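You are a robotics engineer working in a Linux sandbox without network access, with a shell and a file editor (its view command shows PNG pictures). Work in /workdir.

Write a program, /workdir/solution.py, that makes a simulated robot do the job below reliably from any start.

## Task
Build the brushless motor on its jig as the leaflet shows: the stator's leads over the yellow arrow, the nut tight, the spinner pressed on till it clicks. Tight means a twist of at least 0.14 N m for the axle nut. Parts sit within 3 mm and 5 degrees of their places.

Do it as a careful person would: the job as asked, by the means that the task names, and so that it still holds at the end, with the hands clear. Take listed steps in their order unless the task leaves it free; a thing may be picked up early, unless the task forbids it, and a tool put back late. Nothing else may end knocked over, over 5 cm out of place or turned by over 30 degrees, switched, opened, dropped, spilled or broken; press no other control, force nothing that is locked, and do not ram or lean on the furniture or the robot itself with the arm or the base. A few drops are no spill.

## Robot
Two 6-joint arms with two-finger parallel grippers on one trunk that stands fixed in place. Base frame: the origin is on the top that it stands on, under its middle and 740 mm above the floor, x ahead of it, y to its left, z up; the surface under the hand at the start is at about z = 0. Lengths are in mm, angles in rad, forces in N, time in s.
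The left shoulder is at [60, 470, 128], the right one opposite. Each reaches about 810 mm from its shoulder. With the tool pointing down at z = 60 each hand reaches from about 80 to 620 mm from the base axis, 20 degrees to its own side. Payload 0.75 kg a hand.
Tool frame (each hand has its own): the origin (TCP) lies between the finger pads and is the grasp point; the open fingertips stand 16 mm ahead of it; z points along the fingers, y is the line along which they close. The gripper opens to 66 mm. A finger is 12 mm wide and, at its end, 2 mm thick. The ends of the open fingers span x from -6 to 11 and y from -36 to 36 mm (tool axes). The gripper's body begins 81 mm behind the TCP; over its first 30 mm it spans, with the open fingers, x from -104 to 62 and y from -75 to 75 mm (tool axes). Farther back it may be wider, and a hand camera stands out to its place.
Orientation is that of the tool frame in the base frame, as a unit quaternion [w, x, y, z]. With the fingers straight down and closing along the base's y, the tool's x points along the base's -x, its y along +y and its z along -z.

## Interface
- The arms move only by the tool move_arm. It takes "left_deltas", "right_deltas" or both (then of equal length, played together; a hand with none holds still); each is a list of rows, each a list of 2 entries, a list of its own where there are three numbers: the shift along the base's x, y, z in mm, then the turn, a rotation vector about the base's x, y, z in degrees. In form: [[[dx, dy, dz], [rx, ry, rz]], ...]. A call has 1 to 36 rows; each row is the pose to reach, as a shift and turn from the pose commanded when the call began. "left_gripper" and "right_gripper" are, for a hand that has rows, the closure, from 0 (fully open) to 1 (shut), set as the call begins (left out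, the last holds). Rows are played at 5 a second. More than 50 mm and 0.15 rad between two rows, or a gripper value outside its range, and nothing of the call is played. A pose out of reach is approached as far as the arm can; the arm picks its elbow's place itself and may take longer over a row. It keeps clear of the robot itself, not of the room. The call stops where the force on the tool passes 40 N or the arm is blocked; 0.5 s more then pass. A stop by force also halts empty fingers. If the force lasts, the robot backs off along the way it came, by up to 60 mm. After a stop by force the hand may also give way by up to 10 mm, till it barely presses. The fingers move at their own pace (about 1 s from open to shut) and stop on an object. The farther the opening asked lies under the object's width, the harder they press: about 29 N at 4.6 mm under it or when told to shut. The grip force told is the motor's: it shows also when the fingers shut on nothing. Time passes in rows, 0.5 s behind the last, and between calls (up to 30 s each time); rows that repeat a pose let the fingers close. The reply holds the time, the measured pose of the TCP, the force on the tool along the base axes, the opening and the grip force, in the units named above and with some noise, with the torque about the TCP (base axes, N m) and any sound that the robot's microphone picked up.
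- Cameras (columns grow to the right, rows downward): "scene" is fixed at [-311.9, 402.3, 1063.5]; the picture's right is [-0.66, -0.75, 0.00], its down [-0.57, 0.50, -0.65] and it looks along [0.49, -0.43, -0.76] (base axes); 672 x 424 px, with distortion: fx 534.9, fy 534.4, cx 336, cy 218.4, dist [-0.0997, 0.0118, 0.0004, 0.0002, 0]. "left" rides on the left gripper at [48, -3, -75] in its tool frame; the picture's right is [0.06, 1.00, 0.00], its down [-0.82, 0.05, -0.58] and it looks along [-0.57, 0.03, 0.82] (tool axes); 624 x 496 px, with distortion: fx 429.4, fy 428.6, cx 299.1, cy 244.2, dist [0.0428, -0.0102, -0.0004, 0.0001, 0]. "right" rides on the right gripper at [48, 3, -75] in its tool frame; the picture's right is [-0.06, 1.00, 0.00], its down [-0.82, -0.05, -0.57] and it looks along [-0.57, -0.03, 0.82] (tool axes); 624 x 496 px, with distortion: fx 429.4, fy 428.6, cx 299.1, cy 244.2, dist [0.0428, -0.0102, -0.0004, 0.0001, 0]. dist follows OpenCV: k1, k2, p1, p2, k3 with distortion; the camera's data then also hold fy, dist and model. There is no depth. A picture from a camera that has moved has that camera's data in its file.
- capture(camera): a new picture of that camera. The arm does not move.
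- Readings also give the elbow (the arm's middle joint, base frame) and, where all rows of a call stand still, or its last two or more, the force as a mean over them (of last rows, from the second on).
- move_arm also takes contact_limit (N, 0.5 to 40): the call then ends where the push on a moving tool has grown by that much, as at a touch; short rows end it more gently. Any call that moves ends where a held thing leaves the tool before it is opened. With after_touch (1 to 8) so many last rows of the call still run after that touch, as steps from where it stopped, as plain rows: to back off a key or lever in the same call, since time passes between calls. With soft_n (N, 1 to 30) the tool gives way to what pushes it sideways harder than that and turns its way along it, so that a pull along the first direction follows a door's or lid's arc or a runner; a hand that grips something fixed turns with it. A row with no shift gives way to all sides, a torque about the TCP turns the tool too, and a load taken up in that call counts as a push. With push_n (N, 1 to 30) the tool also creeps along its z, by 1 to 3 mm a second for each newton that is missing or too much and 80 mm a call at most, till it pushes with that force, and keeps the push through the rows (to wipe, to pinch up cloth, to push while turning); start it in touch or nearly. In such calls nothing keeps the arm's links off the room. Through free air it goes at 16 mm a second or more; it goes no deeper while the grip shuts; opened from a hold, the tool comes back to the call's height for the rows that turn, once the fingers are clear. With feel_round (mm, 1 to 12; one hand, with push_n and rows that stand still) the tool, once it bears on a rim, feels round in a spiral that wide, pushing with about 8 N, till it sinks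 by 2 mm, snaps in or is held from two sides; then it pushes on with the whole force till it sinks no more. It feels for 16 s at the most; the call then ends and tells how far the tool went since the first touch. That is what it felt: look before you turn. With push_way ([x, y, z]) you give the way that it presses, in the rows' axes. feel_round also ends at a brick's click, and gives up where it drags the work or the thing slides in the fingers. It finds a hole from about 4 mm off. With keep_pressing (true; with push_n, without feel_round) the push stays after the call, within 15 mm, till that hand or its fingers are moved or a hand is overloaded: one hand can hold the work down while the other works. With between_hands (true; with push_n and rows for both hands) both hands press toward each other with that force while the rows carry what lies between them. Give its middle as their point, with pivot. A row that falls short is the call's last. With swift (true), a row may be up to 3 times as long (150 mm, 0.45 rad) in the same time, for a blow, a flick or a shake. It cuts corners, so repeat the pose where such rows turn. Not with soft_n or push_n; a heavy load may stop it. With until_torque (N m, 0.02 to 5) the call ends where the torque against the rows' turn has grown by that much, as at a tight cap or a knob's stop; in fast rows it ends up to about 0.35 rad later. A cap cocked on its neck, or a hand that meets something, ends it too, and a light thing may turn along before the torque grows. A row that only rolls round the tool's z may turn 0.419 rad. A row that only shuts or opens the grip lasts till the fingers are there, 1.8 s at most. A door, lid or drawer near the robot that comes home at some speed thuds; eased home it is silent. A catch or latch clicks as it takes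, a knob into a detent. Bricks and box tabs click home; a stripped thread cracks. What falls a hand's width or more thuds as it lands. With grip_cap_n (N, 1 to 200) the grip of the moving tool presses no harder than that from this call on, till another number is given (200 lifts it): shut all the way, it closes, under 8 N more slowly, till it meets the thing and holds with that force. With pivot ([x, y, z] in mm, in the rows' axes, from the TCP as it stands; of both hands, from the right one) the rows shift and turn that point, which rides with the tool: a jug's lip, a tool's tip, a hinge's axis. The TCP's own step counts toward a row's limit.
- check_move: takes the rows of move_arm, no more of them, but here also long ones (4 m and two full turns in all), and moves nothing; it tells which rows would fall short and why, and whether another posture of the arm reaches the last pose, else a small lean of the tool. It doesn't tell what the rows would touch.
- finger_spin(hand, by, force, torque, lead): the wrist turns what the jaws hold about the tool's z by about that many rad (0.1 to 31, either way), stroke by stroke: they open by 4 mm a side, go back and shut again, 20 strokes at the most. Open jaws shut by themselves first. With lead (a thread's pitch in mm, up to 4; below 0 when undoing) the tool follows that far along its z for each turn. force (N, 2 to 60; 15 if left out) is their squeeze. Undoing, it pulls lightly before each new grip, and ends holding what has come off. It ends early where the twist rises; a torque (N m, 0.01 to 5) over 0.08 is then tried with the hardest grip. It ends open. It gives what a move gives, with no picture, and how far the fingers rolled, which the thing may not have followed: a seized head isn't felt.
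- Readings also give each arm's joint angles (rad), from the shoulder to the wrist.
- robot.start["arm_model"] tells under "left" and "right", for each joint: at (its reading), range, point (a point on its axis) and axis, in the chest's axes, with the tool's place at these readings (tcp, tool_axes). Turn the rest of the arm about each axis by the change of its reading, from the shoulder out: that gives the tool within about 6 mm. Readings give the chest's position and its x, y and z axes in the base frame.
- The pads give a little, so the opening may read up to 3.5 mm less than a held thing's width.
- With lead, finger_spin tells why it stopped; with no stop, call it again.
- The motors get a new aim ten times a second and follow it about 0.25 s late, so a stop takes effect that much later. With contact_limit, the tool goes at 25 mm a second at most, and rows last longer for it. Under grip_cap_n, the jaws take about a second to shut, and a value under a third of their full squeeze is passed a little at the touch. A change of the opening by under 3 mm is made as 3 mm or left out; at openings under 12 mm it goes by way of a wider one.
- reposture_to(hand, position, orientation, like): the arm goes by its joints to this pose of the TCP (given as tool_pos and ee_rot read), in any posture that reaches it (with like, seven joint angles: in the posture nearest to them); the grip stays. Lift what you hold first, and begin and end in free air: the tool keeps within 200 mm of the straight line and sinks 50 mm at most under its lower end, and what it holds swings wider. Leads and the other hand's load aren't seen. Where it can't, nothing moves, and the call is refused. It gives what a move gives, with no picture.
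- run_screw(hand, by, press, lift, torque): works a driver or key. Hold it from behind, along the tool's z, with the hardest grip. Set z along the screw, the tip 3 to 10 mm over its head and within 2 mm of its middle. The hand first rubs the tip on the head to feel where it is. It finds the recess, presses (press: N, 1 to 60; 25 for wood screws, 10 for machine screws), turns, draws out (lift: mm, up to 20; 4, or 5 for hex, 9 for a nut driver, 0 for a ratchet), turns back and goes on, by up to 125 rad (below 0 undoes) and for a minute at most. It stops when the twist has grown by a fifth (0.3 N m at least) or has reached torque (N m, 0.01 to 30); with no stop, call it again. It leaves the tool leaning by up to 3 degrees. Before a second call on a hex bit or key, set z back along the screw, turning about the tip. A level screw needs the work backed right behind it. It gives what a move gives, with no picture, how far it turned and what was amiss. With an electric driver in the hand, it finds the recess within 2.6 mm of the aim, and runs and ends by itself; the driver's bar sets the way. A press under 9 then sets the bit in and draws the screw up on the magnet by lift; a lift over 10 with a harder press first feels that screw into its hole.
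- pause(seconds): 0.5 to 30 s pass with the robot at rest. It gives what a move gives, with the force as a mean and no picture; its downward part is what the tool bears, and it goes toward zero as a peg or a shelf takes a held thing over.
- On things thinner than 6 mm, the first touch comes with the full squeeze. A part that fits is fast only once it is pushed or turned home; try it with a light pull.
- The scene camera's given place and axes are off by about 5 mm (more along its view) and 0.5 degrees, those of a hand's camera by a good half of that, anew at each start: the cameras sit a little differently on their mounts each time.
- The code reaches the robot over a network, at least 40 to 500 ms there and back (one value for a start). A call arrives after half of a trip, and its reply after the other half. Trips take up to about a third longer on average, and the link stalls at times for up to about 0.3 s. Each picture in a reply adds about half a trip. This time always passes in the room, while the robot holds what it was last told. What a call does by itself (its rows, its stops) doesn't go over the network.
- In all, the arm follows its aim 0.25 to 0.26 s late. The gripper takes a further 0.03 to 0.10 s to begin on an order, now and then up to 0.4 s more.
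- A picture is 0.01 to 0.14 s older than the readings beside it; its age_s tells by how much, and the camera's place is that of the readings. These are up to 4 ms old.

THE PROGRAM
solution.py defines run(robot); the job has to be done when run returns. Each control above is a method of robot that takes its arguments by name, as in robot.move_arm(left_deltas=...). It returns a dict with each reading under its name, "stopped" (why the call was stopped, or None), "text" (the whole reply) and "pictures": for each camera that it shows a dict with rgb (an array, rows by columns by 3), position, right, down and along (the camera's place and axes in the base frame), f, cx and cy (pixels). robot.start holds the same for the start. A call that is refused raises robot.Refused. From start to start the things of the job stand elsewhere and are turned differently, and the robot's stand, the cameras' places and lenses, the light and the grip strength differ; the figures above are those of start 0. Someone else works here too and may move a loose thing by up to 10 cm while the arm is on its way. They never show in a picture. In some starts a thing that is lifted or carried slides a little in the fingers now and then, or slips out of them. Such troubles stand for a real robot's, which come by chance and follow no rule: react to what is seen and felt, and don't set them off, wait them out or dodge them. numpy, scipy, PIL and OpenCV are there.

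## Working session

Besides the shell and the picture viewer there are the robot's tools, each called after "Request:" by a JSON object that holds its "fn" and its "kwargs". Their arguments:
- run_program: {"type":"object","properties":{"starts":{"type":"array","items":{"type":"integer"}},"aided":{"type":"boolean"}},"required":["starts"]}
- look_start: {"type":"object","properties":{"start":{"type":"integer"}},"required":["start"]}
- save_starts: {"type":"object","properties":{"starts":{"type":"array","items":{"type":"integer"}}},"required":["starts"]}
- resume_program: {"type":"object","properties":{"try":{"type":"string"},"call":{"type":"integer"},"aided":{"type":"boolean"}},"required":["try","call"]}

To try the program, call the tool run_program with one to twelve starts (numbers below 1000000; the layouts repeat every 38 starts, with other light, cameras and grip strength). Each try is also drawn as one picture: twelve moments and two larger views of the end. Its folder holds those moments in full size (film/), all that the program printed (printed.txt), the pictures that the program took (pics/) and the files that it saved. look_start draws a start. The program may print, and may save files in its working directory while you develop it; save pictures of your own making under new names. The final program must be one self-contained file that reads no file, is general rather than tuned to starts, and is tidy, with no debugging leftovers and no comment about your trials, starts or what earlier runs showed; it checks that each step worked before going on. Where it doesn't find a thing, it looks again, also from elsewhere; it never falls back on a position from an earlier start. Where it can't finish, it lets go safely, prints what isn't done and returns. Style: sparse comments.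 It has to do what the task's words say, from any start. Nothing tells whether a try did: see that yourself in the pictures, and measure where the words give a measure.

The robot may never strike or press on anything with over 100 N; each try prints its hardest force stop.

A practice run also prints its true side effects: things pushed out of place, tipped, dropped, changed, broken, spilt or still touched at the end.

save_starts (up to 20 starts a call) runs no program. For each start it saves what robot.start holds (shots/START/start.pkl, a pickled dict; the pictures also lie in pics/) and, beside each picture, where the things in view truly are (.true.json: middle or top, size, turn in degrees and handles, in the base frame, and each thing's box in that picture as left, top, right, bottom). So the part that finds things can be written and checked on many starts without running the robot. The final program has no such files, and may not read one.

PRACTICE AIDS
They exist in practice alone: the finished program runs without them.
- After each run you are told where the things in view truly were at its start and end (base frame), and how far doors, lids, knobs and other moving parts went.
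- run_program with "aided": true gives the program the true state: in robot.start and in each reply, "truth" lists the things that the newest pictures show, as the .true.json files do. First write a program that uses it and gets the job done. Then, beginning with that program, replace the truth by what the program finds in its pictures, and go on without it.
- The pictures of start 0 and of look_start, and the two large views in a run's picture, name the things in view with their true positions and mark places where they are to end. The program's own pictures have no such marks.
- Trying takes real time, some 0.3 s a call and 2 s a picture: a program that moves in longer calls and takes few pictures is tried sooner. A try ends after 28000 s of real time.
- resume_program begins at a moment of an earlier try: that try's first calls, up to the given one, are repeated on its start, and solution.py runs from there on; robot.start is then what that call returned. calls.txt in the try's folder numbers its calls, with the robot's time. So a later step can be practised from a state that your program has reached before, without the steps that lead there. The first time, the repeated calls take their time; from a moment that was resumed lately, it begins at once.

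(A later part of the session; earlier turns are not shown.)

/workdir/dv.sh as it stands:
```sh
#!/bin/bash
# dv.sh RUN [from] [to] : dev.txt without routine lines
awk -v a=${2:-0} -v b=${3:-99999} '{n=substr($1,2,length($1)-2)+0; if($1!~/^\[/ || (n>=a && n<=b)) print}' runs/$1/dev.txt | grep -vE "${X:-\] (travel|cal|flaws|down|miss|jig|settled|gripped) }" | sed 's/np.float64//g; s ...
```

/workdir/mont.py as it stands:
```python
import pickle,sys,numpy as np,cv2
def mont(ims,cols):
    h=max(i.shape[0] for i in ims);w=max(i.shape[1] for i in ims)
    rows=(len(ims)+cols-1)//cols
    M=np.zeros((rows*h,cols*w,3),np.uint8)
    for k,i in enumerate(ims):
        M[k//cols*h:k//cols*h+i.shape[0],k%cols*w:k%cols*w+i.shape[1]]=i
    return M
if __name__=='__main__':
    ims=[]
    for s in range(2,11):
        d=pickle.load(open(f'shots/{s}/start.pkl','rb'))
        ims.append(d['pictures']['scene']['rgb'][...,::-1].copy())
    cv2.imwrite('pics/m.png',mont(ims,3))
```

```bash
cd /workdir && cat src/40_parts.py | sed -n 1,110p; sed -n 1,40p src/30_jig.py
```

```text
# ---------------------------------------------------------------- the parts
# A part's frame lies in the middle of its foot, with z along its bore.

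def stator_coils():
    ends, sides = [], []
    for angle in (np.arange(12) + 0.5) * np.pi / 6:
        u, v = heading(angle), heading(angle + np.pi / 2)
        ends.append(line(u * 20.9 - 2 * v, u * 20.9 + 2 * v, 2, u, COPPER))
        ends.append(line(u * 13.75 - 2 * v + Z * 0.3, u * 13.75 + 2 * v + Z * 0.3, 2, -u, COPPER))
        for side in (v, -v):
            sides.append(line(u * 16 + side * 3.44, u * 19 + side * 3.44, 2, side, COPPER))
    return np.concatenate(ends), np.concatenate(sides)


COIL_ENDS, COIL_SIDES = stator_coils()
LEADS = np.concatenate([line((26, 5.77, 2.66), (35, 5.77, 2.66), 8, Y, BLUE),
                        line((26, -5.77, 2.66), (35, -5.77, 2.66), 8, -Y, RED)])


def either_end(eye, height, face, side=None):
    """The edges of a face, on whichever end shows; from the side, those of an outline too."""
    elevation = unit(eye - Z * height / 2)[2]
    face = face + np.outer([height * (elevation > 0), 0, 0, 0], Z)
    edges = [face[:len(face) * (abs(elevation) > 0.25)]]
    return np.concatenate(edges + ([outline(side, ANY, eye)] if side and abs(elevation) < 0.5 else []))


def stator_shape(eye):
    coils = np.concatenate([COIL_ENDS, turned_away(COIL_SIDES, eye - Z * 18)])
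    leads = LEADS[~behind(LEADS[:, 0], eye, 23.5, 0, 18)] if abs(unit(eye)[2]) > 0.5 else LEADS[:0]
    return np.concatenate([either_end(eye, 17.7, coils, [(23, 2), (23, 16)]), leads])


def bearing_shape(eye):
    return either_end(eye, 8, np.concatenate([arc(11.23, 0, 36, RED), bore(7.48, 0, 24, RED)]), [(13, 0), (13, 8)])


def spacer_shape(eye):
    return np.concatenate([outline([(8, 0), (8, 8.6)], BRASS, eye, 1.5),
                           either_end(eye, 8.6, turned_away(bore(5.2, 0, 20, BRASS), eye))])


def bell_shape(eye):
    if unit(eye - Z * 20)[2] < 0.45:
        band = arc(28.24, 14.5, 60, BLUE)
        band = band[(unit(eye - band[:, 0]) * band[:, 2]).sum(1) > 0.2]
        band[:, 2] = -Z
        return np.concatenate([band, stepped_outline([(28.24, 0, 19.2), (16.47, 19.2, 41)], ANY, eye, 3)])
    ring = arc(28.24, 19.2, 48, BLUE)
    return np.concatenate([ring[~behind(ring[:, 0], eye, 18, 19.2, 41)], bore(8.31, 41, 24, ANY),
                           turned_away(arc(16.47, 41, 36, ANY), eye, 0.05), flanks(16.47, 27, 38, 4, ANY, eye)])


def collar_shape(eye):
    return np.concatenate([stepped_outline([(7, 0, 3.3), (11.02, 3.3, 10)], RED, eye),
                           either_end(eye, 10, turned_away(bore(5.31, 0, 20, RED), eye))])


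def nut_shape(eye):
    edges = outline([(12.03, 0), (12.03, 12.5)], DARK, eye)
    edges[abs(edges[:, 0, 2] - 12.5 * (eye[2] > 6)) < 0.1, 3] = ANY  # The face that shows may glint.
    return edges


SPINNER_PROFILE = [(19.8, 0), (19.5, 18.5), (18.1, 29.5), (13.3, 41.2), (6, 48.7), (0.5, 51.3)]


def spinner_shape(eye):
    edges = outline(SPINNER_PROFILE, ANY, eye, 2.5)
    return np.concatenate([edges, arc(16.8, 0, 36, DARK)]) if eye[2] < -25 else edges


PAD = 3.6  # The middle of the finger pads lies this far toward the camera from the tool's axis.
PADS = np.array([PAD, 0, 12])


class Part:
    """waist is the width that the fingers grip, tips how far over its foot they end, seat its foot's height."""

    def __init__(self, name, shape, radius, height, waist, tips, seat):
        self.name, self.shape, self.radius, self.height = name, shape, radius, height
        self.waist, self.tips, self.seat = waist, tips, seat
        self.middle, self.lying = Z * height / 2, np.pi / 2
        self.bulk, self.profile = [(radius, 0, height)], [(radius, 0), (radius, height)]

    def breadth(self, grasp):
        if abs(grasp[2, 1]) > 0.7:
            return self.height
        return 2 * self.radius if self is BELL and apply(grasp, PADS)[2] < 18 else self.waist

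    def resting(self, R):
        """The pose with these axes that has its lowest point at z = 0 and its middle over the origin."""
        depth = max(r * norm(R[2, :2]) - (z - self.height / 2) * R[2, 2] for r, z in self.profile)
        return pose(R, Z * depth) @ shift(-self.middle)


STATOR = Part("stator", stator_shape, 23.5, 18, 46, 6.5, 25.4)
LOWER_BEARING = Part("lower bearing", bearing_shape, 13, 8, 26, 2.5, 43)
SPACER = Part("spacer", spacer_shape, 8, 9, 16, 2.5, 51)
UPPER_BEARING = Part("upper bearing", bearing_shape, 13, 8, 26, 2.5, 60)
BELL = Part("rotor bell", bell_shape, 28.3, 41, 33, 25, 29.4)
COLLAR = Part("collar", collar_shape, 11, 10, 22, 4.2, 68.4)
NUT = Part("nut", nut_shape, 12.2, 13, 24, 3, 79)
SPINNER = Part("spinner", spinner_shape, 19.8, 51.3, 39, 7, 65)
BELL.bulk, BELL.profile = [(28.3, 0, 20), (16.5, 20, 41)], [(28.3, 0), (28.3, 20), (16.5, 41)]
BELL.lying = 2.08
SPINNER.profile = SPINNER_PROFILE
PARTS = [STATOR, LOWER_BEARING, SPACER, UPPER_BEARING, BELL, COLLAR, NUT, SPINNER]

# ---------------------------------------------------------------- the jig
# Its frame stands on the table under the axle; the yellow arrow points along -x.

JIG_TOP, MOUNT_TOP, BOSS_TOP, AXLE_TOP = 20.0, 25.4, 43.0, 86.0


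def jig_plate():
    edges = []
    for angle in np.arange(4) * np.pi / 2:
        edges.append(arc(23.9, MOUNT_TOP, 12, BLUE, angle - 0.5, angle + 0.5))
        u, v = heading(angle + np.pi / 4), heading(angle + 3 * np.pi / 4)
        for side in (v, -v):
            edge = side * 5.56 + Z * 24.4
            edges.append(line(u * 27 + edge, u * 39 + edge, 6, side, BLUE))
        edges.append(line(u * 41.86 - 3 * v + Z * 24.4, u * 41.86 + 3 * v + Z * 24.4, 4, u, BLUE))
        edges.append(arc(3.37, 26.0, 10, -BLUE, centre=u * 36.33))
    for s in (-1, 1):
        edges.append(line((50 * s, -54, JIG_TOP), (50 * s, 54, JIG_TOP), 20, X * s, DARK))
        edges.append(line((-44, 60 * s, JIG_TOP), (44, 60 * s, JIG_TOP), 20, Y * s, DARK))
    return np.concatenate(edges)


def jig_arrow():
    edges = [line((-33.7, -1, JIG_TOP), (-33.7, 1, JIG_TOP), 2, X, -BLUE)]
    for s in (-1, 1):
        edges.append(line((-34.7, 1.9 * s, JIG_TOP), (-39, 1.9 * s, JIG_TOP), 3, Y * s, -BLUE))
        edges.append(line((-41.25, 3.42 * s, JIG_TOP), (-44.45, 0.85 * s, JIG_TOP), 3, Y * s - X, -BLUE))
    return np.concatenate(edges)


JIG_PLATE, JIG_ARROW = jig_plate(), jig_arrow()


def jig_shape(stack=()):
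    """The jig's edges that show past the cylinders (radius, low, high) stacked on it."""
    def shape(eye):
        edges = turned_away(JIG_PLATE, eye, 0.15)
        if not stack:
            edges = np.concatenate([edges, JIG_ARROW])
```

```bash
cd /workdir && X='\] (travel|cal|flaws|settled) ' ./dv.sh 029_start81 497 590 | cut -c1-150 | head -70; echo ...;  X='\] (travel|cal|flaws|settled|jig) ' ./dv.sh 029_start81 889 970 | cut -c1-150 | tail -42
```

```text
[497] jig 47 0.87 [ 0.5  0.5 -0.4 -0.1  0.0  0.1]
[497] inspect nut 74 0.82 [-0.3 -0.3  1.6  0.1 -0.1  0.0] truth [ 0.1 -0.2  1.1] T0/0
[497] ===== spinner
[501] locate spinner 61 0.97 [-0.4 -0.9  0.4  0.0  2.0  0.0] truth [-1.6  1.6  0.8] T90/91
[501] grasps [(6.9, 22, 54), (6.9, 22, 54), (7.6, 25, 54), (7.7, 25, 54), (7.8, 15, 54), (8.0, 25, 54), (8.1, 25, 54), (8.4, 22, 48), (8.4, 22, 48), (
[505] take spinner 68 0.94 [ 0.1  1.3  0.6 -1.1  0.1  0.0] truth [-1.9  3.4  1. ] T90/91
[507] take spinner 58 0.85 [ 0.0  0.4 -0.0  0.5 -0.6 -0.0] truth [-1.8  3.6  0.8] T90/91
[510] gripped 36.7 26.1 [-0.7  0.6  0.1 -0.4 -0.2 -0.3] [-1.2 -0.2 -0.6]
[512] hold spinner 36.7 49 0.92 [ 0.3 -0.2  0.4 -0.1 -0.5  0.0] truth [-1.3  2.4  2. ] T91/91
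[515] hold spinner 36.7 52 0.98 [ 0.1 -0.1  0.2 -0.0  0.2 -0.0] truth [-0.3 -0.4  1.4] T4/6
[515] jig 0 0.0 [0.0 0.0 0.0 0.0 0.0 0.0]
[515] miss [  0.2 -31.6 -10.1  -3.8  -2.2   3.3]
[531] hold spinner 36.7 49 0.92 [ 0.0  0.1  0.2  0.7  0.0 -0.0] truth [-1.4 -0.7  1.3] T0/2
[531] jig 0 0.0 [0.0 0.0 0.0 0.0 0.0 0.0]
[531] miss [-0.4  1.1 -0.3  0.1 -0.2 -0.1]
[534] hold spinner 36.7 50 0.94 [ 0.0 -0.0 -0.0 -0.1 -0.1 -0.0] truth [-1.1 -1.5  1.3] T1/2
[534] jig 0 0.0 [0.0 0.0 0.0 0.0 0.0 0.0]
[534] miss [-0.0 -0.6 -0.3 -0.2 -0.6  0.2]
[535] down 26.67 True [-1.4 -9.4 24.9  0.1  0.1  1.6] [-9.8 -0.8  9.5] 36.7 None
[536] down 19.67 True [-3.7 -1.0 27.4  0.9  1.0  0.3] [-16.1  -9.9  13.9] 36.7 None
[537] hold spinner 36.7 50 0.94 [ 0.0  0.1  0.0 -0.0 -0.0 -0.0] truth [-1.1 -0.5  1.2] T1/0
[537] jig 0 0.0 [0.0 0.0 0.0 0.0 0.0 0.0]
[537] miss [-3.6 -1.0 -5.9  0.8  1.1  0.3]
[553] hold spinner 36.7 48 0.91 [ 0.0 -0.1 -0.0  0.0 -0.1 -0.0] truth [-0.6 -0.9  1.1] T1/2
[553] jig 0 0.0 [0.0 0.0 0.0 0.0 0.0 0.0]
[553] miss [ 1.0  1.1 -2.0 -0.2 -0.7  0.0]
[555] hold spinner 36.7 49 0.92 [ 0.0  0.0  0.0 -0.0 -0.1  0.0] truth [-1.  -0.5  1.3] T0/1
[555] jig 0 0.0 [0.0 0.0 0.0 0.0 0.0 0.0]
[555] miss [-0.4 -0.5  1.2  0.1  0.3  0.4]
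[556] down 31.6 True [-0.7 -0.2 33.3  0.5  0.5  0.2] [-10.1  -5.4  12.8] 36.7 None
[557] down 28.6 True [-0.6 -1.6 32.5  0.4  0.6  0.2] [-10.1  -5.3  12.5] 36.7 None
[558] hold spinner 36.7 49 0.92 [ 0.0 -0.0  0.0 -0.0 -0.1  0.0] truth [-1.3 -1.   1. ] T1/1
[558] jig 0 0.0 [0.0 0.0 0.0 0.0 0.0 0.0]
[558] miss [-0.7 -1.8 -6.1  0.2  0.6  0.1]
[574] hold spinner 36.7 50 0.94 [-0.0  0.2 -0.0  0.1 -0.1  0.0] truth [-1.4 -1.   1.7] T1/1
[574] jig 0 0.0 [0.0 0.0 0.0 0.0 0.0 0.0]
[574] miss [-0.5  1.3  0.6  0.3  0.7  1.0]
[578] hold spinner 36.7 51 0.96 [-0.1 -0.1  0.0 -0.2  0.1  0.0] truth [-0.8 -0.8  1.4] T1/1
[578] jig 0 0.0 [0.0 0.0 0.0 0.0 0.0 0.0]
[578] miss [-0.3 -0.6 -0.7 -0.8  0.4  1.0]
[579] down 34.78 True [ 0.9  1.9 35.3  0.1  0.1 -0.1] [ 6.4  2.1 -5.0] 36.7 None
[580] down 31.78 True [ 0.6  0.2 31.5  0.0  0.2 -0.3] [0.3 0.9 4.1] 36.7 None
[581] down 28.78 True [-1.5  1.0 30.9  0.2  0.0  0.2] [-5.3 -2.3  1.4] 36.7 None
[582] down 25.78 True [ 0.1  1.7 26.9 -0.1  0.2 -0.2] [2.0 1.2 3.2] 36.7 None
[583] down 22.78 True [-0.0  1.8 23.7  0.2  0.3 -0.3] [3.6 1.1 3.0] 36.7 None
[584] down 19.78 True [-0.0  1.7 21.9  0.1  0.3 -0.1] [3.6 2.5 5.1] 36.7 None
[585] down 16.78 True [-0.3  1.8 21.3  0.2  0.5 -0.1] [-0.5 -1.3 10.4] 36.7 None
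[586] hold spinner 36.7 50 0.94 [-0.1  0.0 -0.0  0.1  0.7 -0.0] truth [-1.2 -0.5  1. ] T1/0
[586] jig 0 0.0 [0.0 0.0 0.0 0.0 0.0 0.0]
[586] miss [-0.4  1.7 -5.9  0.3  1.4 -0.2]
...
[889] down 25.05 True [-0.7 -0.1 27.5  0.1  0.3  0.0] [-4.9 -5.8 16.3] 36.7 None
[889] TROUBLE the spinner does not go down the axle
[893] down 21.78 True [ 1.0 -1.1 21.8 -0.1 -0.3  0.1] [-2.0 -4.0  2.2] 36.7 None
[894] down 14.78 True [ 0.8 -1.1 13.9 -0.1 -0.0  0.2] [-0.2  1.0  2.9] 36.7 None
[895] down 7.78 True [ 0.2 -1.2  6.1 -0.1  0.1  0.1] [-1.3 -2.8  3.2] 36.7 None
[896] down 4.28 True [-1.9  2.4  5.1  0.2  0.2 -0.4] [-3.5 -3.4  2.4] 36.7 None
[897] down 0.78 True [0.0 1.0 2.5 0.2 0.2 0.1] [0.9 1.4 5.1] 36.7 None
[898] down -2.43 True [-0.9  1.1  1.8  0.4  0.8 -0.1] [-0.5 -4.7 14.2] 36.7 None
[904] locate spinner 53 1.0 [-0.3  0.3 -2.6 -0.3 -0.9  0.0] truth [ 0.5  2.9 -1.1] T0/0
[904] grasps [(0.0, 0, 54), (0.0, 0, 54), (0.0, 0, 54), (0.0, 0, 54), (0.0, 0, 54), (0.0, 0, 54), (0.1, 0, 54), (0.1, 0, 54), (0.2, 8, 54), (0.2, 8, 5
[908] take spinner 43 0.84 [ 0.1  0.2 -0.4 -0.7  0.1 -0.0] truth [ 0.8  2.4 -0.7] T1/0
[910] take spinner 50 0.91 [0.1 0.1 1.4 0.9 0.1 0.0] truth [0.5 2.2 0.7] T0/0
[913] gripped 37.1 25.8 [-0.4 -0.4  0.9  0.8 -0.0  0.1] [ 0.1 -0.4  0.2]
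[915] hold spinner 37.1 35 0.88 [ 0.5  0.6  0.1 -0.8 -0.1 -0.0] truth [-0.1  1.9  1.8] T1/0
[918] hold spinner 37.1 37 0.95 [ 0.1  0.0  0.1  0.3  0.0 -0.0] truth [ 0.3 -1.   0.9] T0/0
[918] miss [ 0.7 -3.7  1.9  0.1 -0.0  4.8]
[921] hold spinner 37.1 37 0.95 [ 0.0 -0.0  0.0 -0.0 -0.1 -0.0] truth [ 0.2 -0.5  1. ] T1/0
[921] miss [ 0.0 -0.2 -1.1 -0.1 -0.7 -0.1]
[922] down 25.94 True [ 0.4 -0.5 25.2 -0.4 -0.1  0.1] [ 4.2  6.3 -0.3] 37.1 None
[923] down 18.94 True [ 0.8 -1.7 18.3 -0.4 -0.1  0.1] [ 0.6 -0.1  2.8] 37.1 None
[924] down 11.94 True [ 0.1 -0.8 11.9  0.0  0.1  0.1] [ 0.4 -0.4  2.8] 37.1 None
[925] down 4.94 True [ 0.3 -0.8  3.9 -0.0  0.1  0.2] [-0.6  1.5  2.6] 37.1 None
[926] down 1.44 True [-1.1  0.7  2.6  0.1 -0.0 -0.2] [-6.0 -6.7 -0.8] 37.1 None
[927] down -1 True [-0.2  0.6  1.0  0.2  0.3 -0.2] [3.7 4.5 8.3] 37.1 None
[936] inspect spinner 111 0.94 [ 0.8  0.6  0.4 -0.2 -0.1 -0.0] truth [0.1 0.5 1. ] T0/0
[944] press -2 True [ 0.9 -0.5 -0.2 -0.1  0.2  0.1] [-0.7  0.2  5.0] 24.8 
[945] press 0 True [ 0.2 -0.8 -0.5  0.0  0.0 -0.1] [-5.1 -5.5  1.5] 24.1 
[946] SOUND heard snap
[946] press 2 True [-0.7 -0.7  1.1  0.0 -0.3 -0.1] [ 2.2  1.6 12.5] 24.1 snap
[955] inspect spinner 111 0.93 [ 0.5  0.6 -0.8 -0.3 -0.2 -0.0] truth [0.7 0.7 0.9] T0/0
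[963] time 2404.2 172.2
```

```bash
cd /workdir && python3 fv.py 3 0.7 029_start81:507 515 534 650 750 886;  X='\] (travel|cal|flaws|settled|hold|down) ' ./dv.sh 029_start81 696 760 | cut -c1-150 | head -40
```

```text
[701] locate spinner 99 0.92 [-0.7  0.0  0.1  0.4 -1.3  0.0] truth [-1.8 -2.7 -0. ] T91/91
[701] grasps [(5.5, 38, 54), (5.8, 31, 54), (6.4, 23, 54), (6.5, 33, 54), (6.5, 33, 54), (7.1, 26, 54), (7.1, 26, 54), (7.2, 16, 54), (7.9, 23, 48), (
[705] take spinner 61 0.97 [ 0.1 -0.1 -0.2 -0.4  1.8 -0.0] truth [-2.1 -2.8  1.2] T89/91
[707] take spinner 60 0.94 [ 0.2  0.2  0.6  0.0 -0.4  0.0] truth [-1.6 -2.9  1.3] T90/91
[715] gripped 36.7 26.1 [-0.0 -0.3  0.2 -0.2 -0.2 -0.0] [-0.9  0.0 -0.3]
[721] jig 0 0.0 [0.0 0.0 0.0 0.0 0.0 0.0]
[721] miss [ 1.4  3.5  8.3  0.1  0.9 -0.9]
[726] jig 3 1.0 [ 5.4 19.0  0.5  0.0 -0.0 -8.5]
[726] miss [ 0.4  0.0  0.2 -0.7  0.7 -0.5]
[730] jig 4 0.57 [-7.6 23.6  0.7  0.0  0.0  3.1]
[730] miss [ 0.3  2.5 -5.9  0.7  1.8 -0.6]
[746] jig 3 0.5 [-8.3 25.0 -0.1 -0.0  0.0  8.7]
[746] miss [-3.4 -3.1  1.7 -0.4  0.4  0.8]
```

View /workdir/pics/m.png

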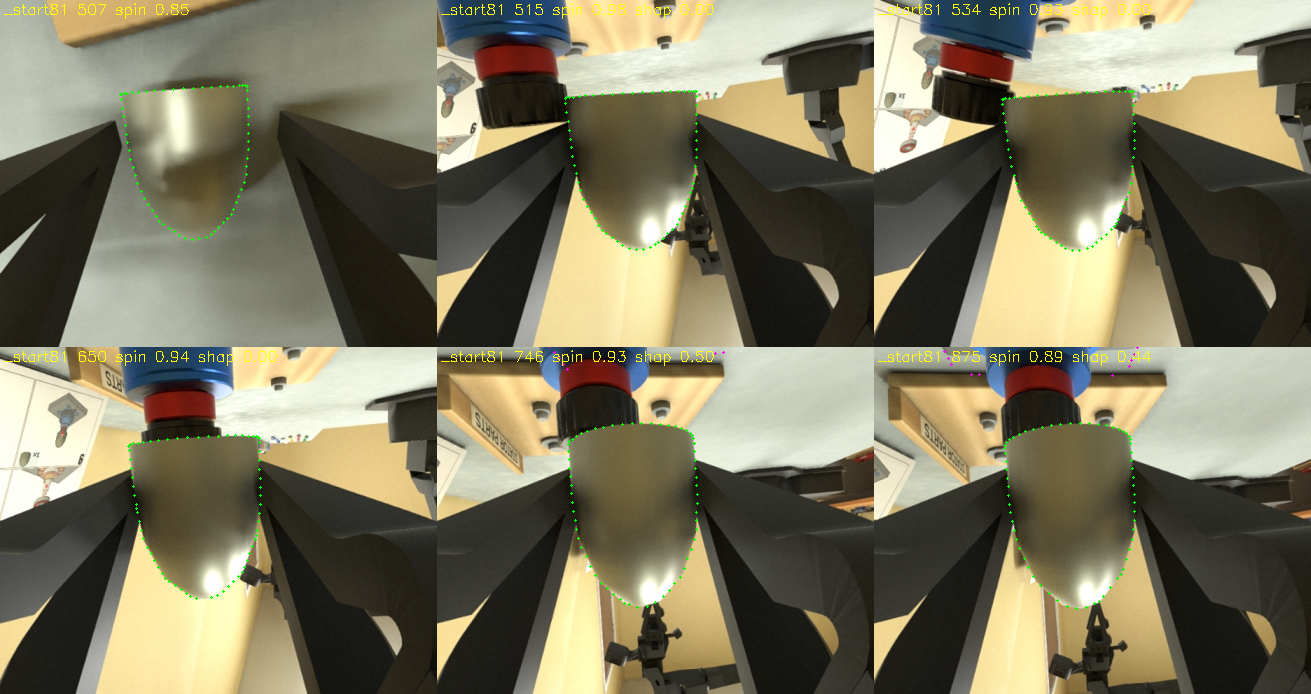

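```bash
cd /workdir && cat src/50_hand.py; X=zzz ./dv.sh 029_start81 510 516 | cut -c1-150
```

```text
# ---------------------------------------------------------------- an arm

JOINTS = [0, 1, 3, 4, 5, 6]
LAST_RESORT = 50  # The cost of a move that is never planned for, but made if nothing else is left.
DEAD_BAND = np.array([3.5, 11, 10, 3.5, 4.5, 6]) / 1000
# Joint offsets, sag, the camera's seat (shift, turn) and the shoulder's seat (shift, tilt).
FLAWS = np.array([0.05] * 6 + [0.02] * 6 + [1, 1, 1] + [0.006] * 3 + [15, 15, 3, 0.003, 0.003])


class Chain:
    def __init__(self, start, side):
        model, chest = start["arm_model"][side], np.array(start["chest position"])
        self.rest = np.array(model["at"])[JOINTS]
        self.low, self.high = np.array(model["range"])[JOINTS].T
        self.high[0] = 1.39  # Turned farther inward, the arm would meet the trunk.
        self.points = np.array(model["point"])[JOINTS] + chest
        self.axes = unit(np.array(model["axis"])[JOINTS])
        self.tip = pose(orthonormal(np.array(model["tool_axes"]).T), model["tcp"] + chest)
        self.shoulder = self.points[1]
        straight, J = self.solve(np.r_[self.rest[:3], 0, 0, 0])
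        self.signs = np.sign((straight[:3, :3].T @ J[3:])[[2, 1, 2], [3, 4, 5]])

    def solve(self, q):
        """The tool's pose and Jacobian."""
        R, t, axes, points = np.eye(3), np.zeros(3), [], []
        for axis, point, turn in zip(self.axes, self.points, q - self.rest):
            axes.append(R @ axis)
            points.append(R @ point + t)
            R = R @ rot(axis * turn)
            t = points[-1] - R @ point
        T = pose(R, t) @ self.tip
        return T, np.r_[np.cross(axes, T[:3, 3] - points).T, np.array(axes).T]

    def forward(self, q):
        return self.solve(q)[0]

    def refine(self, T, q):
        for _ in range(8):
            now, J = self.solve(q)
            miss = np.r_[T[:3, 3] - now[:3, 3], rotvec(T[:3, :3] @ now[:3, :3].T)]
            step = np.linalg.lstsq(J, miss, rcond=1e-6)[0]
            q = q + step / max(1, abs(step).max() / 0.3)
            if abs(step).max() < 1e-4:
                break
        return q

    def inverse(self, T):
        """Joints for a pose, with the elbow up and the wrist bent down; None if out of reach."""
        elbow, wrist = self.points[2], self.points[4]
        upper, fore = norm(elbow - self.shoulder), norm(wrist - elbow)
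        goal = apply(T @ inv(self.tip), wrist) - self.shoulder
        if not 130 < norm(goal) < upper + fore - 7 or self.off_base(T) < 180:
            return None

        def angles(v):
            d = norm(v)
            lift = np.arcsin(v[2] / d) + np.arccos((upper ** 2 + d * d - fore ** 2) / (2 * upper * d))
            bend = np.arccos((upper ** 2 + fore ** 2 - d * d) / (2 * upper * fore))
            return np.array([azimuth(v) * self.axes[0, 2], -lift, -bend])

        q = self.rest.copy()
        q[:3] += angles(goal) - angles(wrist - self.shoulder)
        q[0] = wrap(q[0])
        q[3:] = 0
        R = self.forward(q)[:3, :3].T @ T[:3, :3]
        q[3:] = np.arctan2(R[1, 2], R[0, 2]), np.arccos(np.clip(R[2, 2], -1, 1)), np.arctan2(R[2, 1], -R[2, 0])
        q[3:] *= self.signs
        if (q < self.low + 0.05).any() or (q > self.high - 0.05).any() or not self.tucked_in(q, 8):
            return None
        return q

    def tucked_in(self, q, margin=0):
        """Whether the elbow keeps off any wall beside or behind the arm."""
        turns = q - self.rest
        elbow = rot(self.axes[0] * turns[0]) @ rot(self.axes[1] * turns[1]) @ (self.points[2] - self.shoulder)
        return elbow[1] * np.sign(self.shoulder[1]) < 70 - margin and elbow[0] > margin - 180

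    def off_base(self, T):
        return norm(apply(T, -Z * 90) - self.shoulder + Z * 78)

    def strain(self, q):
        """A cost that grows as the wrist straightens, and is high where no room is left for corrections."""
        if q is None:
            return np.inf
        if (q[4] < 0.3 or q[2] < 0.65 or (q < self.low + 0.13).any() or (q > self.high - 0.09).any()
                or self.off_base(self.forward(q)) < 190):
            return LAST_RESORT
        return 10 * max(0, 0.75 - q[4]) ** 2


def finger_shape(width):
    edges = []
    for s in (-1, 1):
        y = s * (width / 2 + 0.1)
        edges += [line((7.2, y, 16), (0.1, y, 16), 6, -s * Y, DARK),
                  line((-1.73, y, 14), (-9.75, y, -34), 14, -s * Y - X, DARK),
                  line((9.03, y + 2.05 * s, 14.5), (11.78, y + 6.67 * s, 2), 10, X + Z, DARK)]
    return lambda eye: np.concatenate(edges)


class Hand:
    """One arm. Its poses are true ones: the readings corrected by what its camera saw of the jig."""

    def __init__(self, robot, side):
        self.robot, self.side = robot, side
        self.chain = Chain(robot.start, side)
        self.bias, self.first, self.pairs, self.sounds = np.zeros(3), np.eye(3), [], ""
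        self.note(robot.start)
        self.first = self.read[:3, :3]
        # The hand starts out told to point straight down, and sags a little from there.
        sag = rotvec(DOWN @ self.first.T) * (slant(self.read) < 0.05)
        self.aim = self.q + DEAD_BAND * (np.linalg.pinv(self.chain.solve(self.q)[1][3:5] * DEAD_BAND) @ sag[:2])
        self.lag = np.array([-DEAD_BAND, DEAD_BAND])
        self.mount = inv(self.read) @ Picture(robot.start["pictures"][side]).told
        self.seat = self.mount
        self.flaws = np.zeros(len(FLAWS))
        self.sights = []
        self.part = self.held = None

    def note(self, reply):
        self.reply = reply
        w, *xyz = reply[self.side + "_ee_rot"]
        self.read = pose(Rotation.from_quat([*xyz, w]).as_matrix(), reply[self.side + "_tool_pos"])
        unbiased = shift(self.bias - self.read[:3, :3] @ self.first.T @ self.bias) @ self.read
        self.q = self.chain.refine(unbiased, np.array(reply[self.side + "_joint angles"])[JOINTS])
        self.width = reply[self.side + "_width"]
        self.force = np.array(reply[self.side + "_wrist_force"])
        self.moment = reply[self.side + "_moment"][2]
        self.sounds += str(reply.get("heard", ""))

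    def camera(self, q, flaws=None):
        f = self.flaws if flaws is None else flaws
        load = -self.chain.solve(q)[1][2] / 400
        base = pose(rot([f[21], f[22], 0]), f[18:21])
        return base @ self.chain.forward(q + f[:6] + f[6:12] * load) @ nudged(self.seat, f[12:18])

    def tool(self, q=None):
        return self.camera(self.q if q is None else q) @ inv(self.seat)

    def joints(self, T):
        read = T
        for _ in range(3):
            q = self.chain.inverse(read)
            if q is None:
                return None
            read = T @ inv(self.tool(q)) @ self.chain.forward(q)
        return self.chain.inverse(read)

    def look(self):
        picture = Picture(self.robot.capture(camera=self.side)["pictures"][self.side])
        tool = picture.told @ inv(self.mount)
        # The camera's and the tool's readings differ by a constant shift.
        self.pairs.append(np.c_[np.eye(3) - self.read[:3, :3] @ self.first.T, tool[:3, 3] - self.read[:3, 3]])
        rows = np.concatenate(self.pairs + [0.3 * np.eye(3, 4)])
        self.bias = np.linalg.lstsq(rows[:, :3], rows[:, 3], rcond=None)[0]
        self.q = picture.q = self.chain.refine(tool, self.q)
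        picture.pose = self.camera(picture.q)
        corners = np.array([[8.7, 0, 16], [-1.4, 0, 16], [8.7, 1.5, 16], [-12.5, 0, -50], [20, 20, -35],
                            [20, 70, -35], [-12.5, 70, -50]]) + Y * self.width / 2
        for s in (-1, 1):
            picture.hide(picture.lens(apply(inv(self.seat), corners * [1, s, 1])))
        return picture

    def find_fingers(self, pictures):
        """Learns where the camera really sits from where it sees the open fingers."""
        views = [copy.copy(picture) for picture in pictures]
        for view in views:
            view.pose, view.free = np.eye(4), np.ones_like(view.free)
        fits = [Fit(views, finger_shape(66), inv(self.mount), [3, 3, 4, 0.007, 0.007, 0.007], (14, 8, 4, 2, 2),
                    inv(self.mount) @ shift([x, y, 0])) for x in (-3, 3) for y in (-4, 0, 4)]
        best = best_fit(fits)
        if best.quality > 0.6:
            self.seat = inv(best.pose)
        return best.quality > 0.6

    def learn(self, picture=None, jig=None, fit=None):
        """Works out the arm's flaws, with a new sight of the jig if there is one."""
        if picture:
            play = np.diag([0.25] * 3 + [0.0012] * 3) ** 2
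            spread = 4 * np.linalg.inv(fit.info + 1e-6 * np.eye(6)) + play
            weight = np.linalg.inv(np.linalg.cholesky(spread))
            self.sights.append((picture.q, inv(picture.pose) @ fit.pose, jig, weight))

        def misses(z):
            seen = [weight @ offset(T, inv(self.camera(q, z * FLAWS)) @ jig) for q, T, jig, weight in self.sights]
            return np.concatenate([z, *seen])

        self.flaws = FLAWS * least_squares(misses, self.flaws / FLAWS, method="lm", ftol=1e-4, xtol=1e-4).x

    def rows(self, aims):
        start, turn, rows = self.chain.forward(self.aim), np.zeros(3), []
        for T in map(self.chain.forward, aims):
            short = rotvec(T[:3, :3] @ start[:3, :3].T)
            turn = min((short, short - 2 * np.pi * unit(short)), key=lambda v: norm(v - turn))
            rows.append([(T[:3, 3] - start[:3, 3]).round(3).tolist(), np.degrees(turn).round(4).tolist()])
        return rows

    def allowed(self, path):
        """Whether the robot can follow a path of joint poses without meeting itself."""
        picks = np.unique(np.linspace(0, len(path) - 1, 30).round().astype(int))
        try:
            reply = self.robot.check_move(**{self.side + "_deltas": self.rows(np.array(path)[picks])})
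        except self.robot.Refused:
            return False
        return not any("fall short" in key for key in reply)

    def play(self, aims, **options):
        """Sends joint aims as rows; tells whether they were all played."""
        self.note(self.robot.move_arm(**{self.side + "_deltas": self.rows(aims)}, **options))
        done = not self.reply["stopped"] and not any("out of reach" in key for key in self.reply)
        self.aim = np.array(aims[-1] if done else self.q)
        if self.part and (self.width < self.part.waist - 8 or "left the tool" in str(self.reply["stopped"])):
            part, self.part = self.part, None
            raise Trouble(f"the {part.name} slipped out of the hand")
        return done

    def roll(self, end, step=0.148, **options):
        """Turns the last joint alone."""
        angles = np.linspace(self.aim[5], end, int(abs(end - self.aim[5]) / step) + 2)[1:]
        aims = [np.r_[self.aim[:5], angle] for angle in angles]
        return all(self.play(aims[first:first + 36], **options) for first in range(0, len(aims), 36))

    def eased(self):
        """The lead over the joints that leaves none of them about to slip."""
        return np.clip(self.aim - self.q, *(self.lag + [[1], [-1]] * DEAD_BAND * 0.6))

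    def is_pushed(self):
        """Whether the force reading is more than the joints' friction explains."""
        return norm(self.force) > 26 or self.force[2] > 12

    def grip(self, width, **options):
        self.play([self.q + self.eased()] * 2, **{self.side + "_gripper": float(np.clip(1 - width / 66, 0, 1))}, **options)

    def between(self, a, b, step=28):
        """Joint poses that lead from one to another in rows of allowed length."""
        poses = [self.chain.forward(a + (b - a) * k / 4) for k in range(5)]
        moves = np.array([offset(A, B) for A, B in zip(poses, poses[1:])])
        count = int(4 * max(norm(moves[:, :3]).max() / step, norm(moves[:, 3:]).max() / 0.1)) + 1
        return [a + (b - a) * k / count for k in range(1, count + 1)]

    def straight(self, A, B, step=6):
        """Joint poses along a straight line; None if part of it is out of reach."""
        move = offset(A, B)
        count = int(max(norm(move[:3]) / step, norm(move[3:]) / 0.05)) + 1
        path = [self.joints(nudged(A, move * k / count)) for k in range(1, count + 1)]
        if any(q is None for q in path) or abs(np.diff([path[0], *path], axis=0)).max() > 0.3:
            return None
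        return path

    def slide(self, T, step=6, **options):
        path = self.straight(self.tool(), T, step)
        if path is None or abs(path[0] - self.q).max() > 0.3:
            return False
        return self.follow(path, **options)

    def follow(self, path, **options):
        """Goes through joint poses, leading each joint by the lag that its friction causes."""
        path = np.array([self.q, *path])
        ways = np.clip(np.diff(path, axis=0) / 0.001, -1, 1)
        aims = path[1:] + self.lag.mean(0) + ways * (self.lag[1] - self.lag[0]) / 2
        for first in range(0, len(aims), 30):
            if not self.play(aims[first:first + 30], **options):
                return False
        for j in np.flatnonzero((abs(ways[-1]) == 1) & (abs(path[-1] - path[-5:][0]) > 0.006)):
            self.lag[:, j] += 0.6 * (self.aim[j] - self.q[j] - self.lag[int(ways[-1, j] > 0), j])
        return True

    def settle(self, T, sideways=0.5, upright=1.0, angle=0.015, point=(0, 0, 0), tries=14):
        """Nudges the sticking joints till the tool, or a point on it, is where T puts it."""
        scale = np.array([sideways, sideways, upright, angle, angle, 1.5 * angle])
        for _ in range(tries):
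            now = self.tool()
            miss = np.r_[apply(T, point) - apply(now, point), rotvec(T[:3, :3] @ now[:3, :3].T)] / scale
            if max(norm(miss[:2]), abs(miss[2]), norm(miss[3:5]), abs(miss[5])) < 1:
                return True
            J = self.chain.solve(self.q)[1]
            J[:3] += np.cross(J[3:].T, now[:3, :3] @ point).T
            step = cheapest_step(J / scale[:, None], miss)
            step /= max(1, abs(step).max() / 0.03)
            way, before = (step > 0).astype(int), self.q
            lead = np.where(step == 0, self.eased(), self.lag[way, range(6)])
            if not self.play([before + step + lead]) or self.is_pushed():
                return False
            for j in np.flatnonzero(step):
                change = self.aim[j] - self.q[j] - self.lag[way[j], j]
                if abs(self.q[j] - before[j]) < 0.001:
                    change = np.sign(step[j]) * max(0.001, 0.2 * DEAD_BAND[j], 0.6 * abs(step[j]))
                else:
                    change *= 0.6
                self.lag[way[j], j] += change
                self.lag[1 - way[j], j] += 0.4 * change
            half = np.clip((self.lag[1] - self.lag[0]) / 2, 0.6 * DEAD_BAND, 1.6 * DEAD_BAND)
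            self.lag = self.lag.mean(0) + [-half, half]
        return False


def cheapest_step(J, miss):
    """The joint step that best removes a miss, moving few joints, as each lands with some scatter."""
    best = (np.inf, None)
    for choice in range(1, 64):
        used = (choice >> np.arange(6)) % 2 == 1
        step = np.zeros(6)
        step[used] = np.linalg.lstsq(J[:, used], miss, rcond=None)[0]
        scatter = np.where(abs(step) > 0.003, 0.0015, 0.0025) * used
        cost = ((miss - J @ step) ** 2).sum() + ((J * scatter) ** 2).sum()
        if cost < best[0]:
            best = (cost, step)
    return best[1]

[510] gripped 36.7 26.1 [-0.7  0.6  0.1 -0.4 -0.2 -0.3] [-1.2 -0.2 -0.6]
[512] hold spinner 36.7 49 0.92 [ 0.3 -0.2  0.4 -0.1 -0.5  0.0] truth [-1.3  2.4  2. ] T91/91
[514] travel right [ 334.3 -155.5  126.6] 28 True [-29.1   7.9 -17.5] None
[515] hold spinner 36.7 52 0.98 [ 0.1 -0.1  0.2 -0.0  0.2 -0.0] truth [-0.3 -0.4  1.4] T4/6
[515] jig 0 0.0 [0.0 0.0 0.0 0.0 0.0 0.0]
[515] miss [  0.2 -31.6 -10.1  -3.8  -2.2   3.3]
```

```bash
cd /workdir && python3 - <<'E'
import glob,re
for r in sorted(glob.glob('runs/02[2-9]_*')):
    try: L=open(r+'/dev.txt').read().split('===== spinner')[1].splitlines()
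    except Exception: continue
    loc=[l for l in L if 'locate spinner' in l]
    if not loc: continue
    gr=[l for l in L if '] grasps' in l]
    jig=[];on=False
    for i,l in enumerate(L):
        if '] miss' in l: jig.append(L[i-1].split()[2]+'/'+L[i-1].split()[3])
    tr=[l.split('TROUBLE')[1][:25] for l in L if 'TROUBLE' in l]
    print(r[5:],[l.split()[-1] for l in loc][:3],gr[0].split('grasps')[1][:16],jig[:3],len(jig),tr)
E
```

```text
022_start41 ['T89/91']  [(6.3, 29, 54), ['56/1.0', '52/1.0', '37/0.97'] 4 []
022_start43 ['T90/91']  [(6.8, 22, 54), ['0/0.0', '0/0.0'] 2 []
022_start58 ['T88/91', 'T89/91']  [] ['47/0.98', '41/0.89'] 2 []
022_start70 ['T89/91', 'T90/91']  [(6.7, 32, 54), ['48/0.92', '54/0.92'] 2 [' the spinner has turned i']
022_start72 ['T91/91', 'T82/91', 'T89/91']  [] ['0/0.0', '0/0.0'] 2 []
022_start77 ['T93/91']  [(6.1, 33, 54), ['0/0.0', '0/0.0'] 2 []
023_start44 ['T91/91']  [(5.5, 39, 54), ['3/0.75', '1/0.33'] 2 []
023_start45 ['T89/91']  [(8.0, 29, 54), ['54/0.89', '56/0.88', '40/0.85'] 4 []
023_start48 ['T89/91']  [(6.8, 21, 54), ['44/0.85', '40/0.82', '22/0.76'] 4 []
023_start49 ['T88/91']  [(5.4, 35, 54), ['0/0.0', '0/0.0', '0/0.0'] 5 []
023_start51 ['T89/91']  [(5.5, 36, 54), ['67/0.99', '61/1.0'] 2 []
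023_start53 ['T89/91']  [(7.1, 31, 54), ['61/1.0', '60/1.0', '50/0.96'] 4 []
023_start76 ['T89/91']  [(6.5, 38, 54), ['42/0.67', '43/0.67', '42/0.66'] 4 []
026_start55 ['T89/91']  [(6.9, 31, 54), ['37/0.63', '35/0.61'] 2 []
027_start54 ['T89/91']  [(6.1, 38, 54), ['42/0.67', '40/0.65', '32/0.58'] 4 []
027_start57 ['T90/91']  [(6.5, 30, 54), ['53/0.87', '56/0.89'] 2 []
027_start59 ['T87/88']  [(5.3, 35, 54), ['0/0.0', '0/0.0'] 2 []
027_start61 ['T92/91', 'T92/91']  [(5.7, 39, 54), ['1/1.0', '1/1.0', '2/1.0'] 3 [' the spinner slipped out ']
027_start62 ['T81/91']  [(7.6, 48, 54), ['10/0.71', '12/0.75'] 2 []
027_start63 ['T90/91']  [(7.2, 22, 54), ['36/0.71', '35/0.76'] 2 []
027_start64 ['T89/91']  [(5.7, 36, 54), ['26/0.57', '36/0.63', '26/0.68'] 4 []
027_start65 ['T91/91']  [(7.6, 24, 54), ['41/0.75', '48/0.91'] 2 []
028_start71 ['T90/91', 'T83/91', 'T89/91']  [(5.6, 37, 54), ['46/0.72', '44/0.7', '25/0.58'] 4 [' the spinner is not where']
028_start74 ['T92/91']  [(5.8, 32, 54), ['0/0.0', '0/0.0'] 2 []
028_start75 ['T91/91']  [(7.5, 33, 54), ['66/0.97', '64/1.0'] 2 []
028_start79 ['T89/91']  [(6.2, 29, 54), ['31/0.61', '34/0.6'] 2 []
029_start66 ['T89/91']  [(6.2, 29, 54), ['56/0.92', '54/0.9', '39/0.91'] 4 []
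029_start67 ['T90/91']  [(7.6, 39, 54), ['39/0.65', '38/0.59'] 2 []
029_start78 ['T91/91', 'T90/91', 'T90/91']  [] ['0/0.0', '0/0.0'] 2 [' the fingers met somethin']
029_start81 ['T90/91', 'T91/91', 'T0/0']  [(6.9, 22, 54), ['0/0.0', '0/0.0', '0/0.0'] 38 [' the spinner does not go ', ' the spinner does not go ']
029_start82 ['T91/91']  [(5.4, 38, 54), ['2/0.5', '0/0.0', '0/0.0'] 7 []
029_start83 ['T90/91']  [(8.0, 30, 54), ['63/0.98', '63/1.0'] 2 []
029_start84 ['T92/91', 'T121/121', 'T90/91']  [(6.8, 41, 54), ['48/0.96', '44/0.94', '25/0.89'] 17 [' the spinner slipped out ', ' the spinner does not go ']
```

```bash
cd /workdir && cat lg.py; python3 lg.py 029_start81 511 518 | cut -c1-260; cat src/60_room.py
```

```text
import pickle,sys
d=pickle.load(open(f'runs/{sys.argv[1]}/log.pkl','rb'))
skip=('left_','chest','truth','pictures','text','right_elbow','right_ee_rot','hardest','stops so')
for n,name,kw,o in d['log']:
    if int(sys.argv[2])<=n<=int(sys.argv[3]):
        print(n,name,{k:(v if 'deltas' not in k else f'{len(v)} rows, last {v[-1]}') for k,v in kw.items()},{k.replace('right_',''):v for k,v in o.items() if not k.startswith(skip)})
511 move_arm {'right_deltas': '5 rows, last [[1.688, 6.943, 35.999], [1.703, -0.2917, 0.1627]]'} {'stopped': None, 'time': 803.5, 'tool_pos': [215.1, -273.5, 56.9], 'wrist_force': [-0.2, 1.1, -5.2], 'moment': [0.18, -0.08, 0.13], 'width': 36.7, 'grasp_force': 
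512 capture {'camera': 'right'} {'stopped': None, 'taken': ''}
513 check_move {'right_deltas': '29 rows, last [[123.102, 111.766, 30.613], [85.7178, 49.8042, -68.6532]]'} {'stopped': None, 'every row is in reach': ''}
514 move_arm {'right_deltas': '28 rows, last [[110.878, 109.79, 51.168], [81.6189, 51.9883, -73.3116]]'} {'stopped': None, 'time': 811.1, 'tool_pos': [307.6, -149.7, 112.5], 'wrist_force': [-12.5, -4.6, 9.9], 'moment': [-0.21, 0.0, -0.01], 'width': 36.7, 'gras
515 capture {'camera': 'right'} {'stopped': None, 'taken': ''}
516 move_arm {'right_deltas': '8 rows, last [[22.892, -2.175, 10.484], [1.3256, -3.5003, -2.0781]]'} {'stopped': None, 'time': 814.4, 'tool_pos': [321.7, -146.3, 119.0], 'wrist_force': [-15.3, -0.3, 3.1], 'moment': [0.19, 0.2, 0.08], 'width': 36.7, 'grasp_forc
517 move_arm {'right_deltas': '1 rows, last [[2.553, -4.337, 8.701], [0.3745, -1.4229, -0.6001]]'} {'stopped': None, 'time': 815.4, 'tool_pos': [322.9, -147.0, 120.1], 'wrist_force': [-3.6, 8.8, -6.8], 'moment': [0.28, 0.21, 0.31], 'width': 36.7, 'grasp_force'
518 move_arm {'right_deltas': '1 rows, last [[4.701, -4.547, 1.13], [-0.0829, -0.6473, -0.6906]]'} {'stopped': None, 'time': 816.4, 'tool_pos': [325.7, -148.6, 122.5], 'wrist_force': [-5.8, 9.4, -5.6], 'moment': [0.15, 0.21, 0.13], 'width': 36.7, 'grasp_force'


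# ---------------------------------------------------------------- keeping clear

RIGHT_SHOULDER = np.array([60, -470])
BOARD_TOP, BOARD_HALF = 12.0, np.array([90, 95])
# The pegs on the two boards, as (x, y, radius, top).
STATOR_PEGS = [(-55, -55, 7, 26), (50, -55, 7, 26), (50, 40, 5, 26), (-35, 40, 16.5, 16.5), (-35, 40, 9, 27)]
ROTOR_PEGS = [(-45, -55, 5, 25), (50, -55, 3.5, 17)]


class Solid:
    """A box, or a cylinder along z, between two corners in some frame."""

    def __init__(self, T, low, high, turned=False):
        low, high = np.array(low, float), np.array(high, float)
        self.into, self.half, self.turned = inv(T @ shift((low + high) / 2)), (high - low) / 2, turned

    def cover(self, picture):
        """Hides this solid in a picture."""
        points = lattice(-self.half, self.half, max(20, self.half.max() / 6))
        if self.turned:
            points[:, :2] *= np.minimum(1, self.half[0] / (norm(points[:, :2]) + 1e-9))[:, None]
        seen = apply(inv(self.into @ picture.pose), points)
        if (seen[:, 2] > 10).any():
            picture.hide(picture.lens(seen[seen[:, 2] > 10]))

    def distance(self, points):
        local = abs(apply(self.into, points))
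        gaps = local - self.half
        if self.turned:
            gaps = np.stack([norm(local[..., :2]) - self.half[0], gaps[..., 2]], -1)
        return norm(np.maximum(gaps, 0)) + np.minimum(gaps.max(-1), 0)


def cylinder(T, radius, low, high):
    return Solid(T, (-radius, -radius, low), (radius, radius, high), True)


def part_solids(part, T):
    leads = [Solid(T, (20, -6, 0), (44, 6, 5))] if part is STATOR else []
    return [cylinder(T, *size) for size in part.bulk] + leads


@functools.lru_cache
def gripper_balls(width):
    """Balls (x, y, z, radius) that cover the gripper, in the tool's frame."""
    balls = []
    for depth in (0, 3, 7, 12, 18, 25, 33, 42, 52, 63, 74):
        front, thick = 8.7 + 0.22 * depth + max(0, depth - 40) * 0.7, 1.8 + 0.37 * min(depth, 55)
        points = lattice((-1.4 - 0.167 * depth, 0, 0), (front, thick, 0), 5 + depth / 5)
        for s in (-1, 1):
            balls.append(np.c_[(points + [0, width / 2, 16 - depth]) * [1, s, 1], np.full(len(points), depth / 25)])
    for low, high, step in [((-22, -72, -108), (29, 72, -84), 19), ((32, -12, -93), (60, 12, -70), 14),
                            ((-103, -24, -152), (-20, 24, -103), 25)]:
        points = lattice(low, high, step)
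        balls.append(np.c_[points, np.full(len(points), 8)])
    balls.append([[0, 0, z, 48] for z in (-150, -180, -210)])
    return np.concatenate(balls)


def load_balls(part, held):
    rings = [arc(r, z, 12, ANY)[:, 0] for r in (part.radius, part.radius / 2) for z in (0, part.height / 2)]
    points = np.concatenate(rings + [[Z * part.height]] + ([[X * 33, X * 44]] if part is STATOR else []))
    return np.c_[apply(held, points), np.zeros(len(points))]


class Room:
    """What stands about, as lists of solids under names."""

    def __init__(self):
        base = np.eye(4)
        self.tops = {}
        self.solids = {
            "table": [Solid(base, (-2000, -2000, -100), (2000, 2000, 0))],
            "robot": [cylinder(base, 60, 0, 600)]
            + [cylinder(shift([60, y, 0]), r, 0, z) for y in (-470, 470) for r, z in ((105, 22), (65, 150))]}

    def set_jig(self, T, stack):
        self.tops["jig"] = (T, (50, 60), JIG_TOP + 2)
        self.solids["jig"] = [Solid(T, (-50, -60, 0), (50, 60, JIG_TOP)), cylinder(T, 42, 0, 26)]
        self.solids["axle"] = [cylinder(T, *size) for size in [(9.8, 20, BOSS_TOP), (5, 20, AXLE_TOP), *stack]]
        if stack:
            self.solids["axle"].append(Solid(T, (-44, -6, STATOR.seat), (-20, 6, STATOR.seat + 5)))

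    def set_leaflet(self, T):
        self.solids["leaflet"] = [Solid(T, (-3, -212, -4), (12, 212, 300)),
                                  Solid(T @ inv(LEAFLET_LEAN), (90, -212, 0), (195, 212, 130))]

    def set_walls(self, front, right):
        self.solids["walls"] = [Solid(np.eye(4), (-2000, -2000, 0), (2000, right, 2000)),
                                Solid(np.eye(4), (front, -2000, 0), (2000, 2000, 2000))]

    def add_board(self, T):
        self.tops[len(self.tops)] = (T, BOARD_HALF, BOARD_TOP)
        self.solids.setdefault("boards", []).append(Solid(T, (*-BOARD_HALF, 0), (*BOARD_HALF, BOARD_TOP)))
        self.solids.setdefault("rails", []).append(Solid(T, (-90, 87, 0), (90, 95, 34)))

    def add_pegs(self, T, pegs):
        self.solids.setdefault("pegs", []).extend(cylinder(T @ shift([x, y, 0]), r, 0, z) for x, y, r, z in pegs)

    def cover(self, picture, names):
        for name in names:
            for solid in self.solids.get(name, []):
                solid.cover(picture)

    def ground(self, points, margin=0):
        """The height of what lies under points; NaN within a margin of a step."""
        heights = np.zeros(np.shape(points)[:-1])
        for T, half, top in self.tops.values():
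            outside = (abs(apply(inv(T), points)[..., :2]) - half).max(-1)
            heights += np.where(abs(outside) < margin, np.nan, top * (outside < 0))
        return heights

    def grounded(self, part, T, eye):
        """A part's pose, moved along the line of sight till it no longer sinks into what it lies on."""
        middle = apply(T, part.middle)
        sunk = self.ground(middle) + apply(part.resting(T[:3, :3]), part.middle)[2] - middle[2]
        return shift((eye - middle) / (eye - middle)[2] * (sunk if 0 < sunk < 25 else 0)) @ T

    def gaps(self, poses, balls, skip=()):
        """The gap to each solid at each pose."""
        poses = np.reshape(poses, (-1, 4, 4))
        points = balls[:, :3] @ poses[:, :3, :3].transpose(0, 2, 1) + poses[:, None, :3, 3]
        solids = [solid for name, group in self.solids.items() if name not in skip for solid in group]
        return np.array([(solid.distance(points) - balls[:, 3]).min(1) for solid in solids]).T

    def crowding(self, poses, balls, skip=(), room=8):
        """A cost for each pose that grows as things come near, and is infinite where they touch."""
        gaps = self.gaps(poses, balls, skip)
        return np.where(gaps.min(1) < 0.3, np.inf, (np.maximum(1 - gaps / room, 0) ** 2).sum(1))
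```

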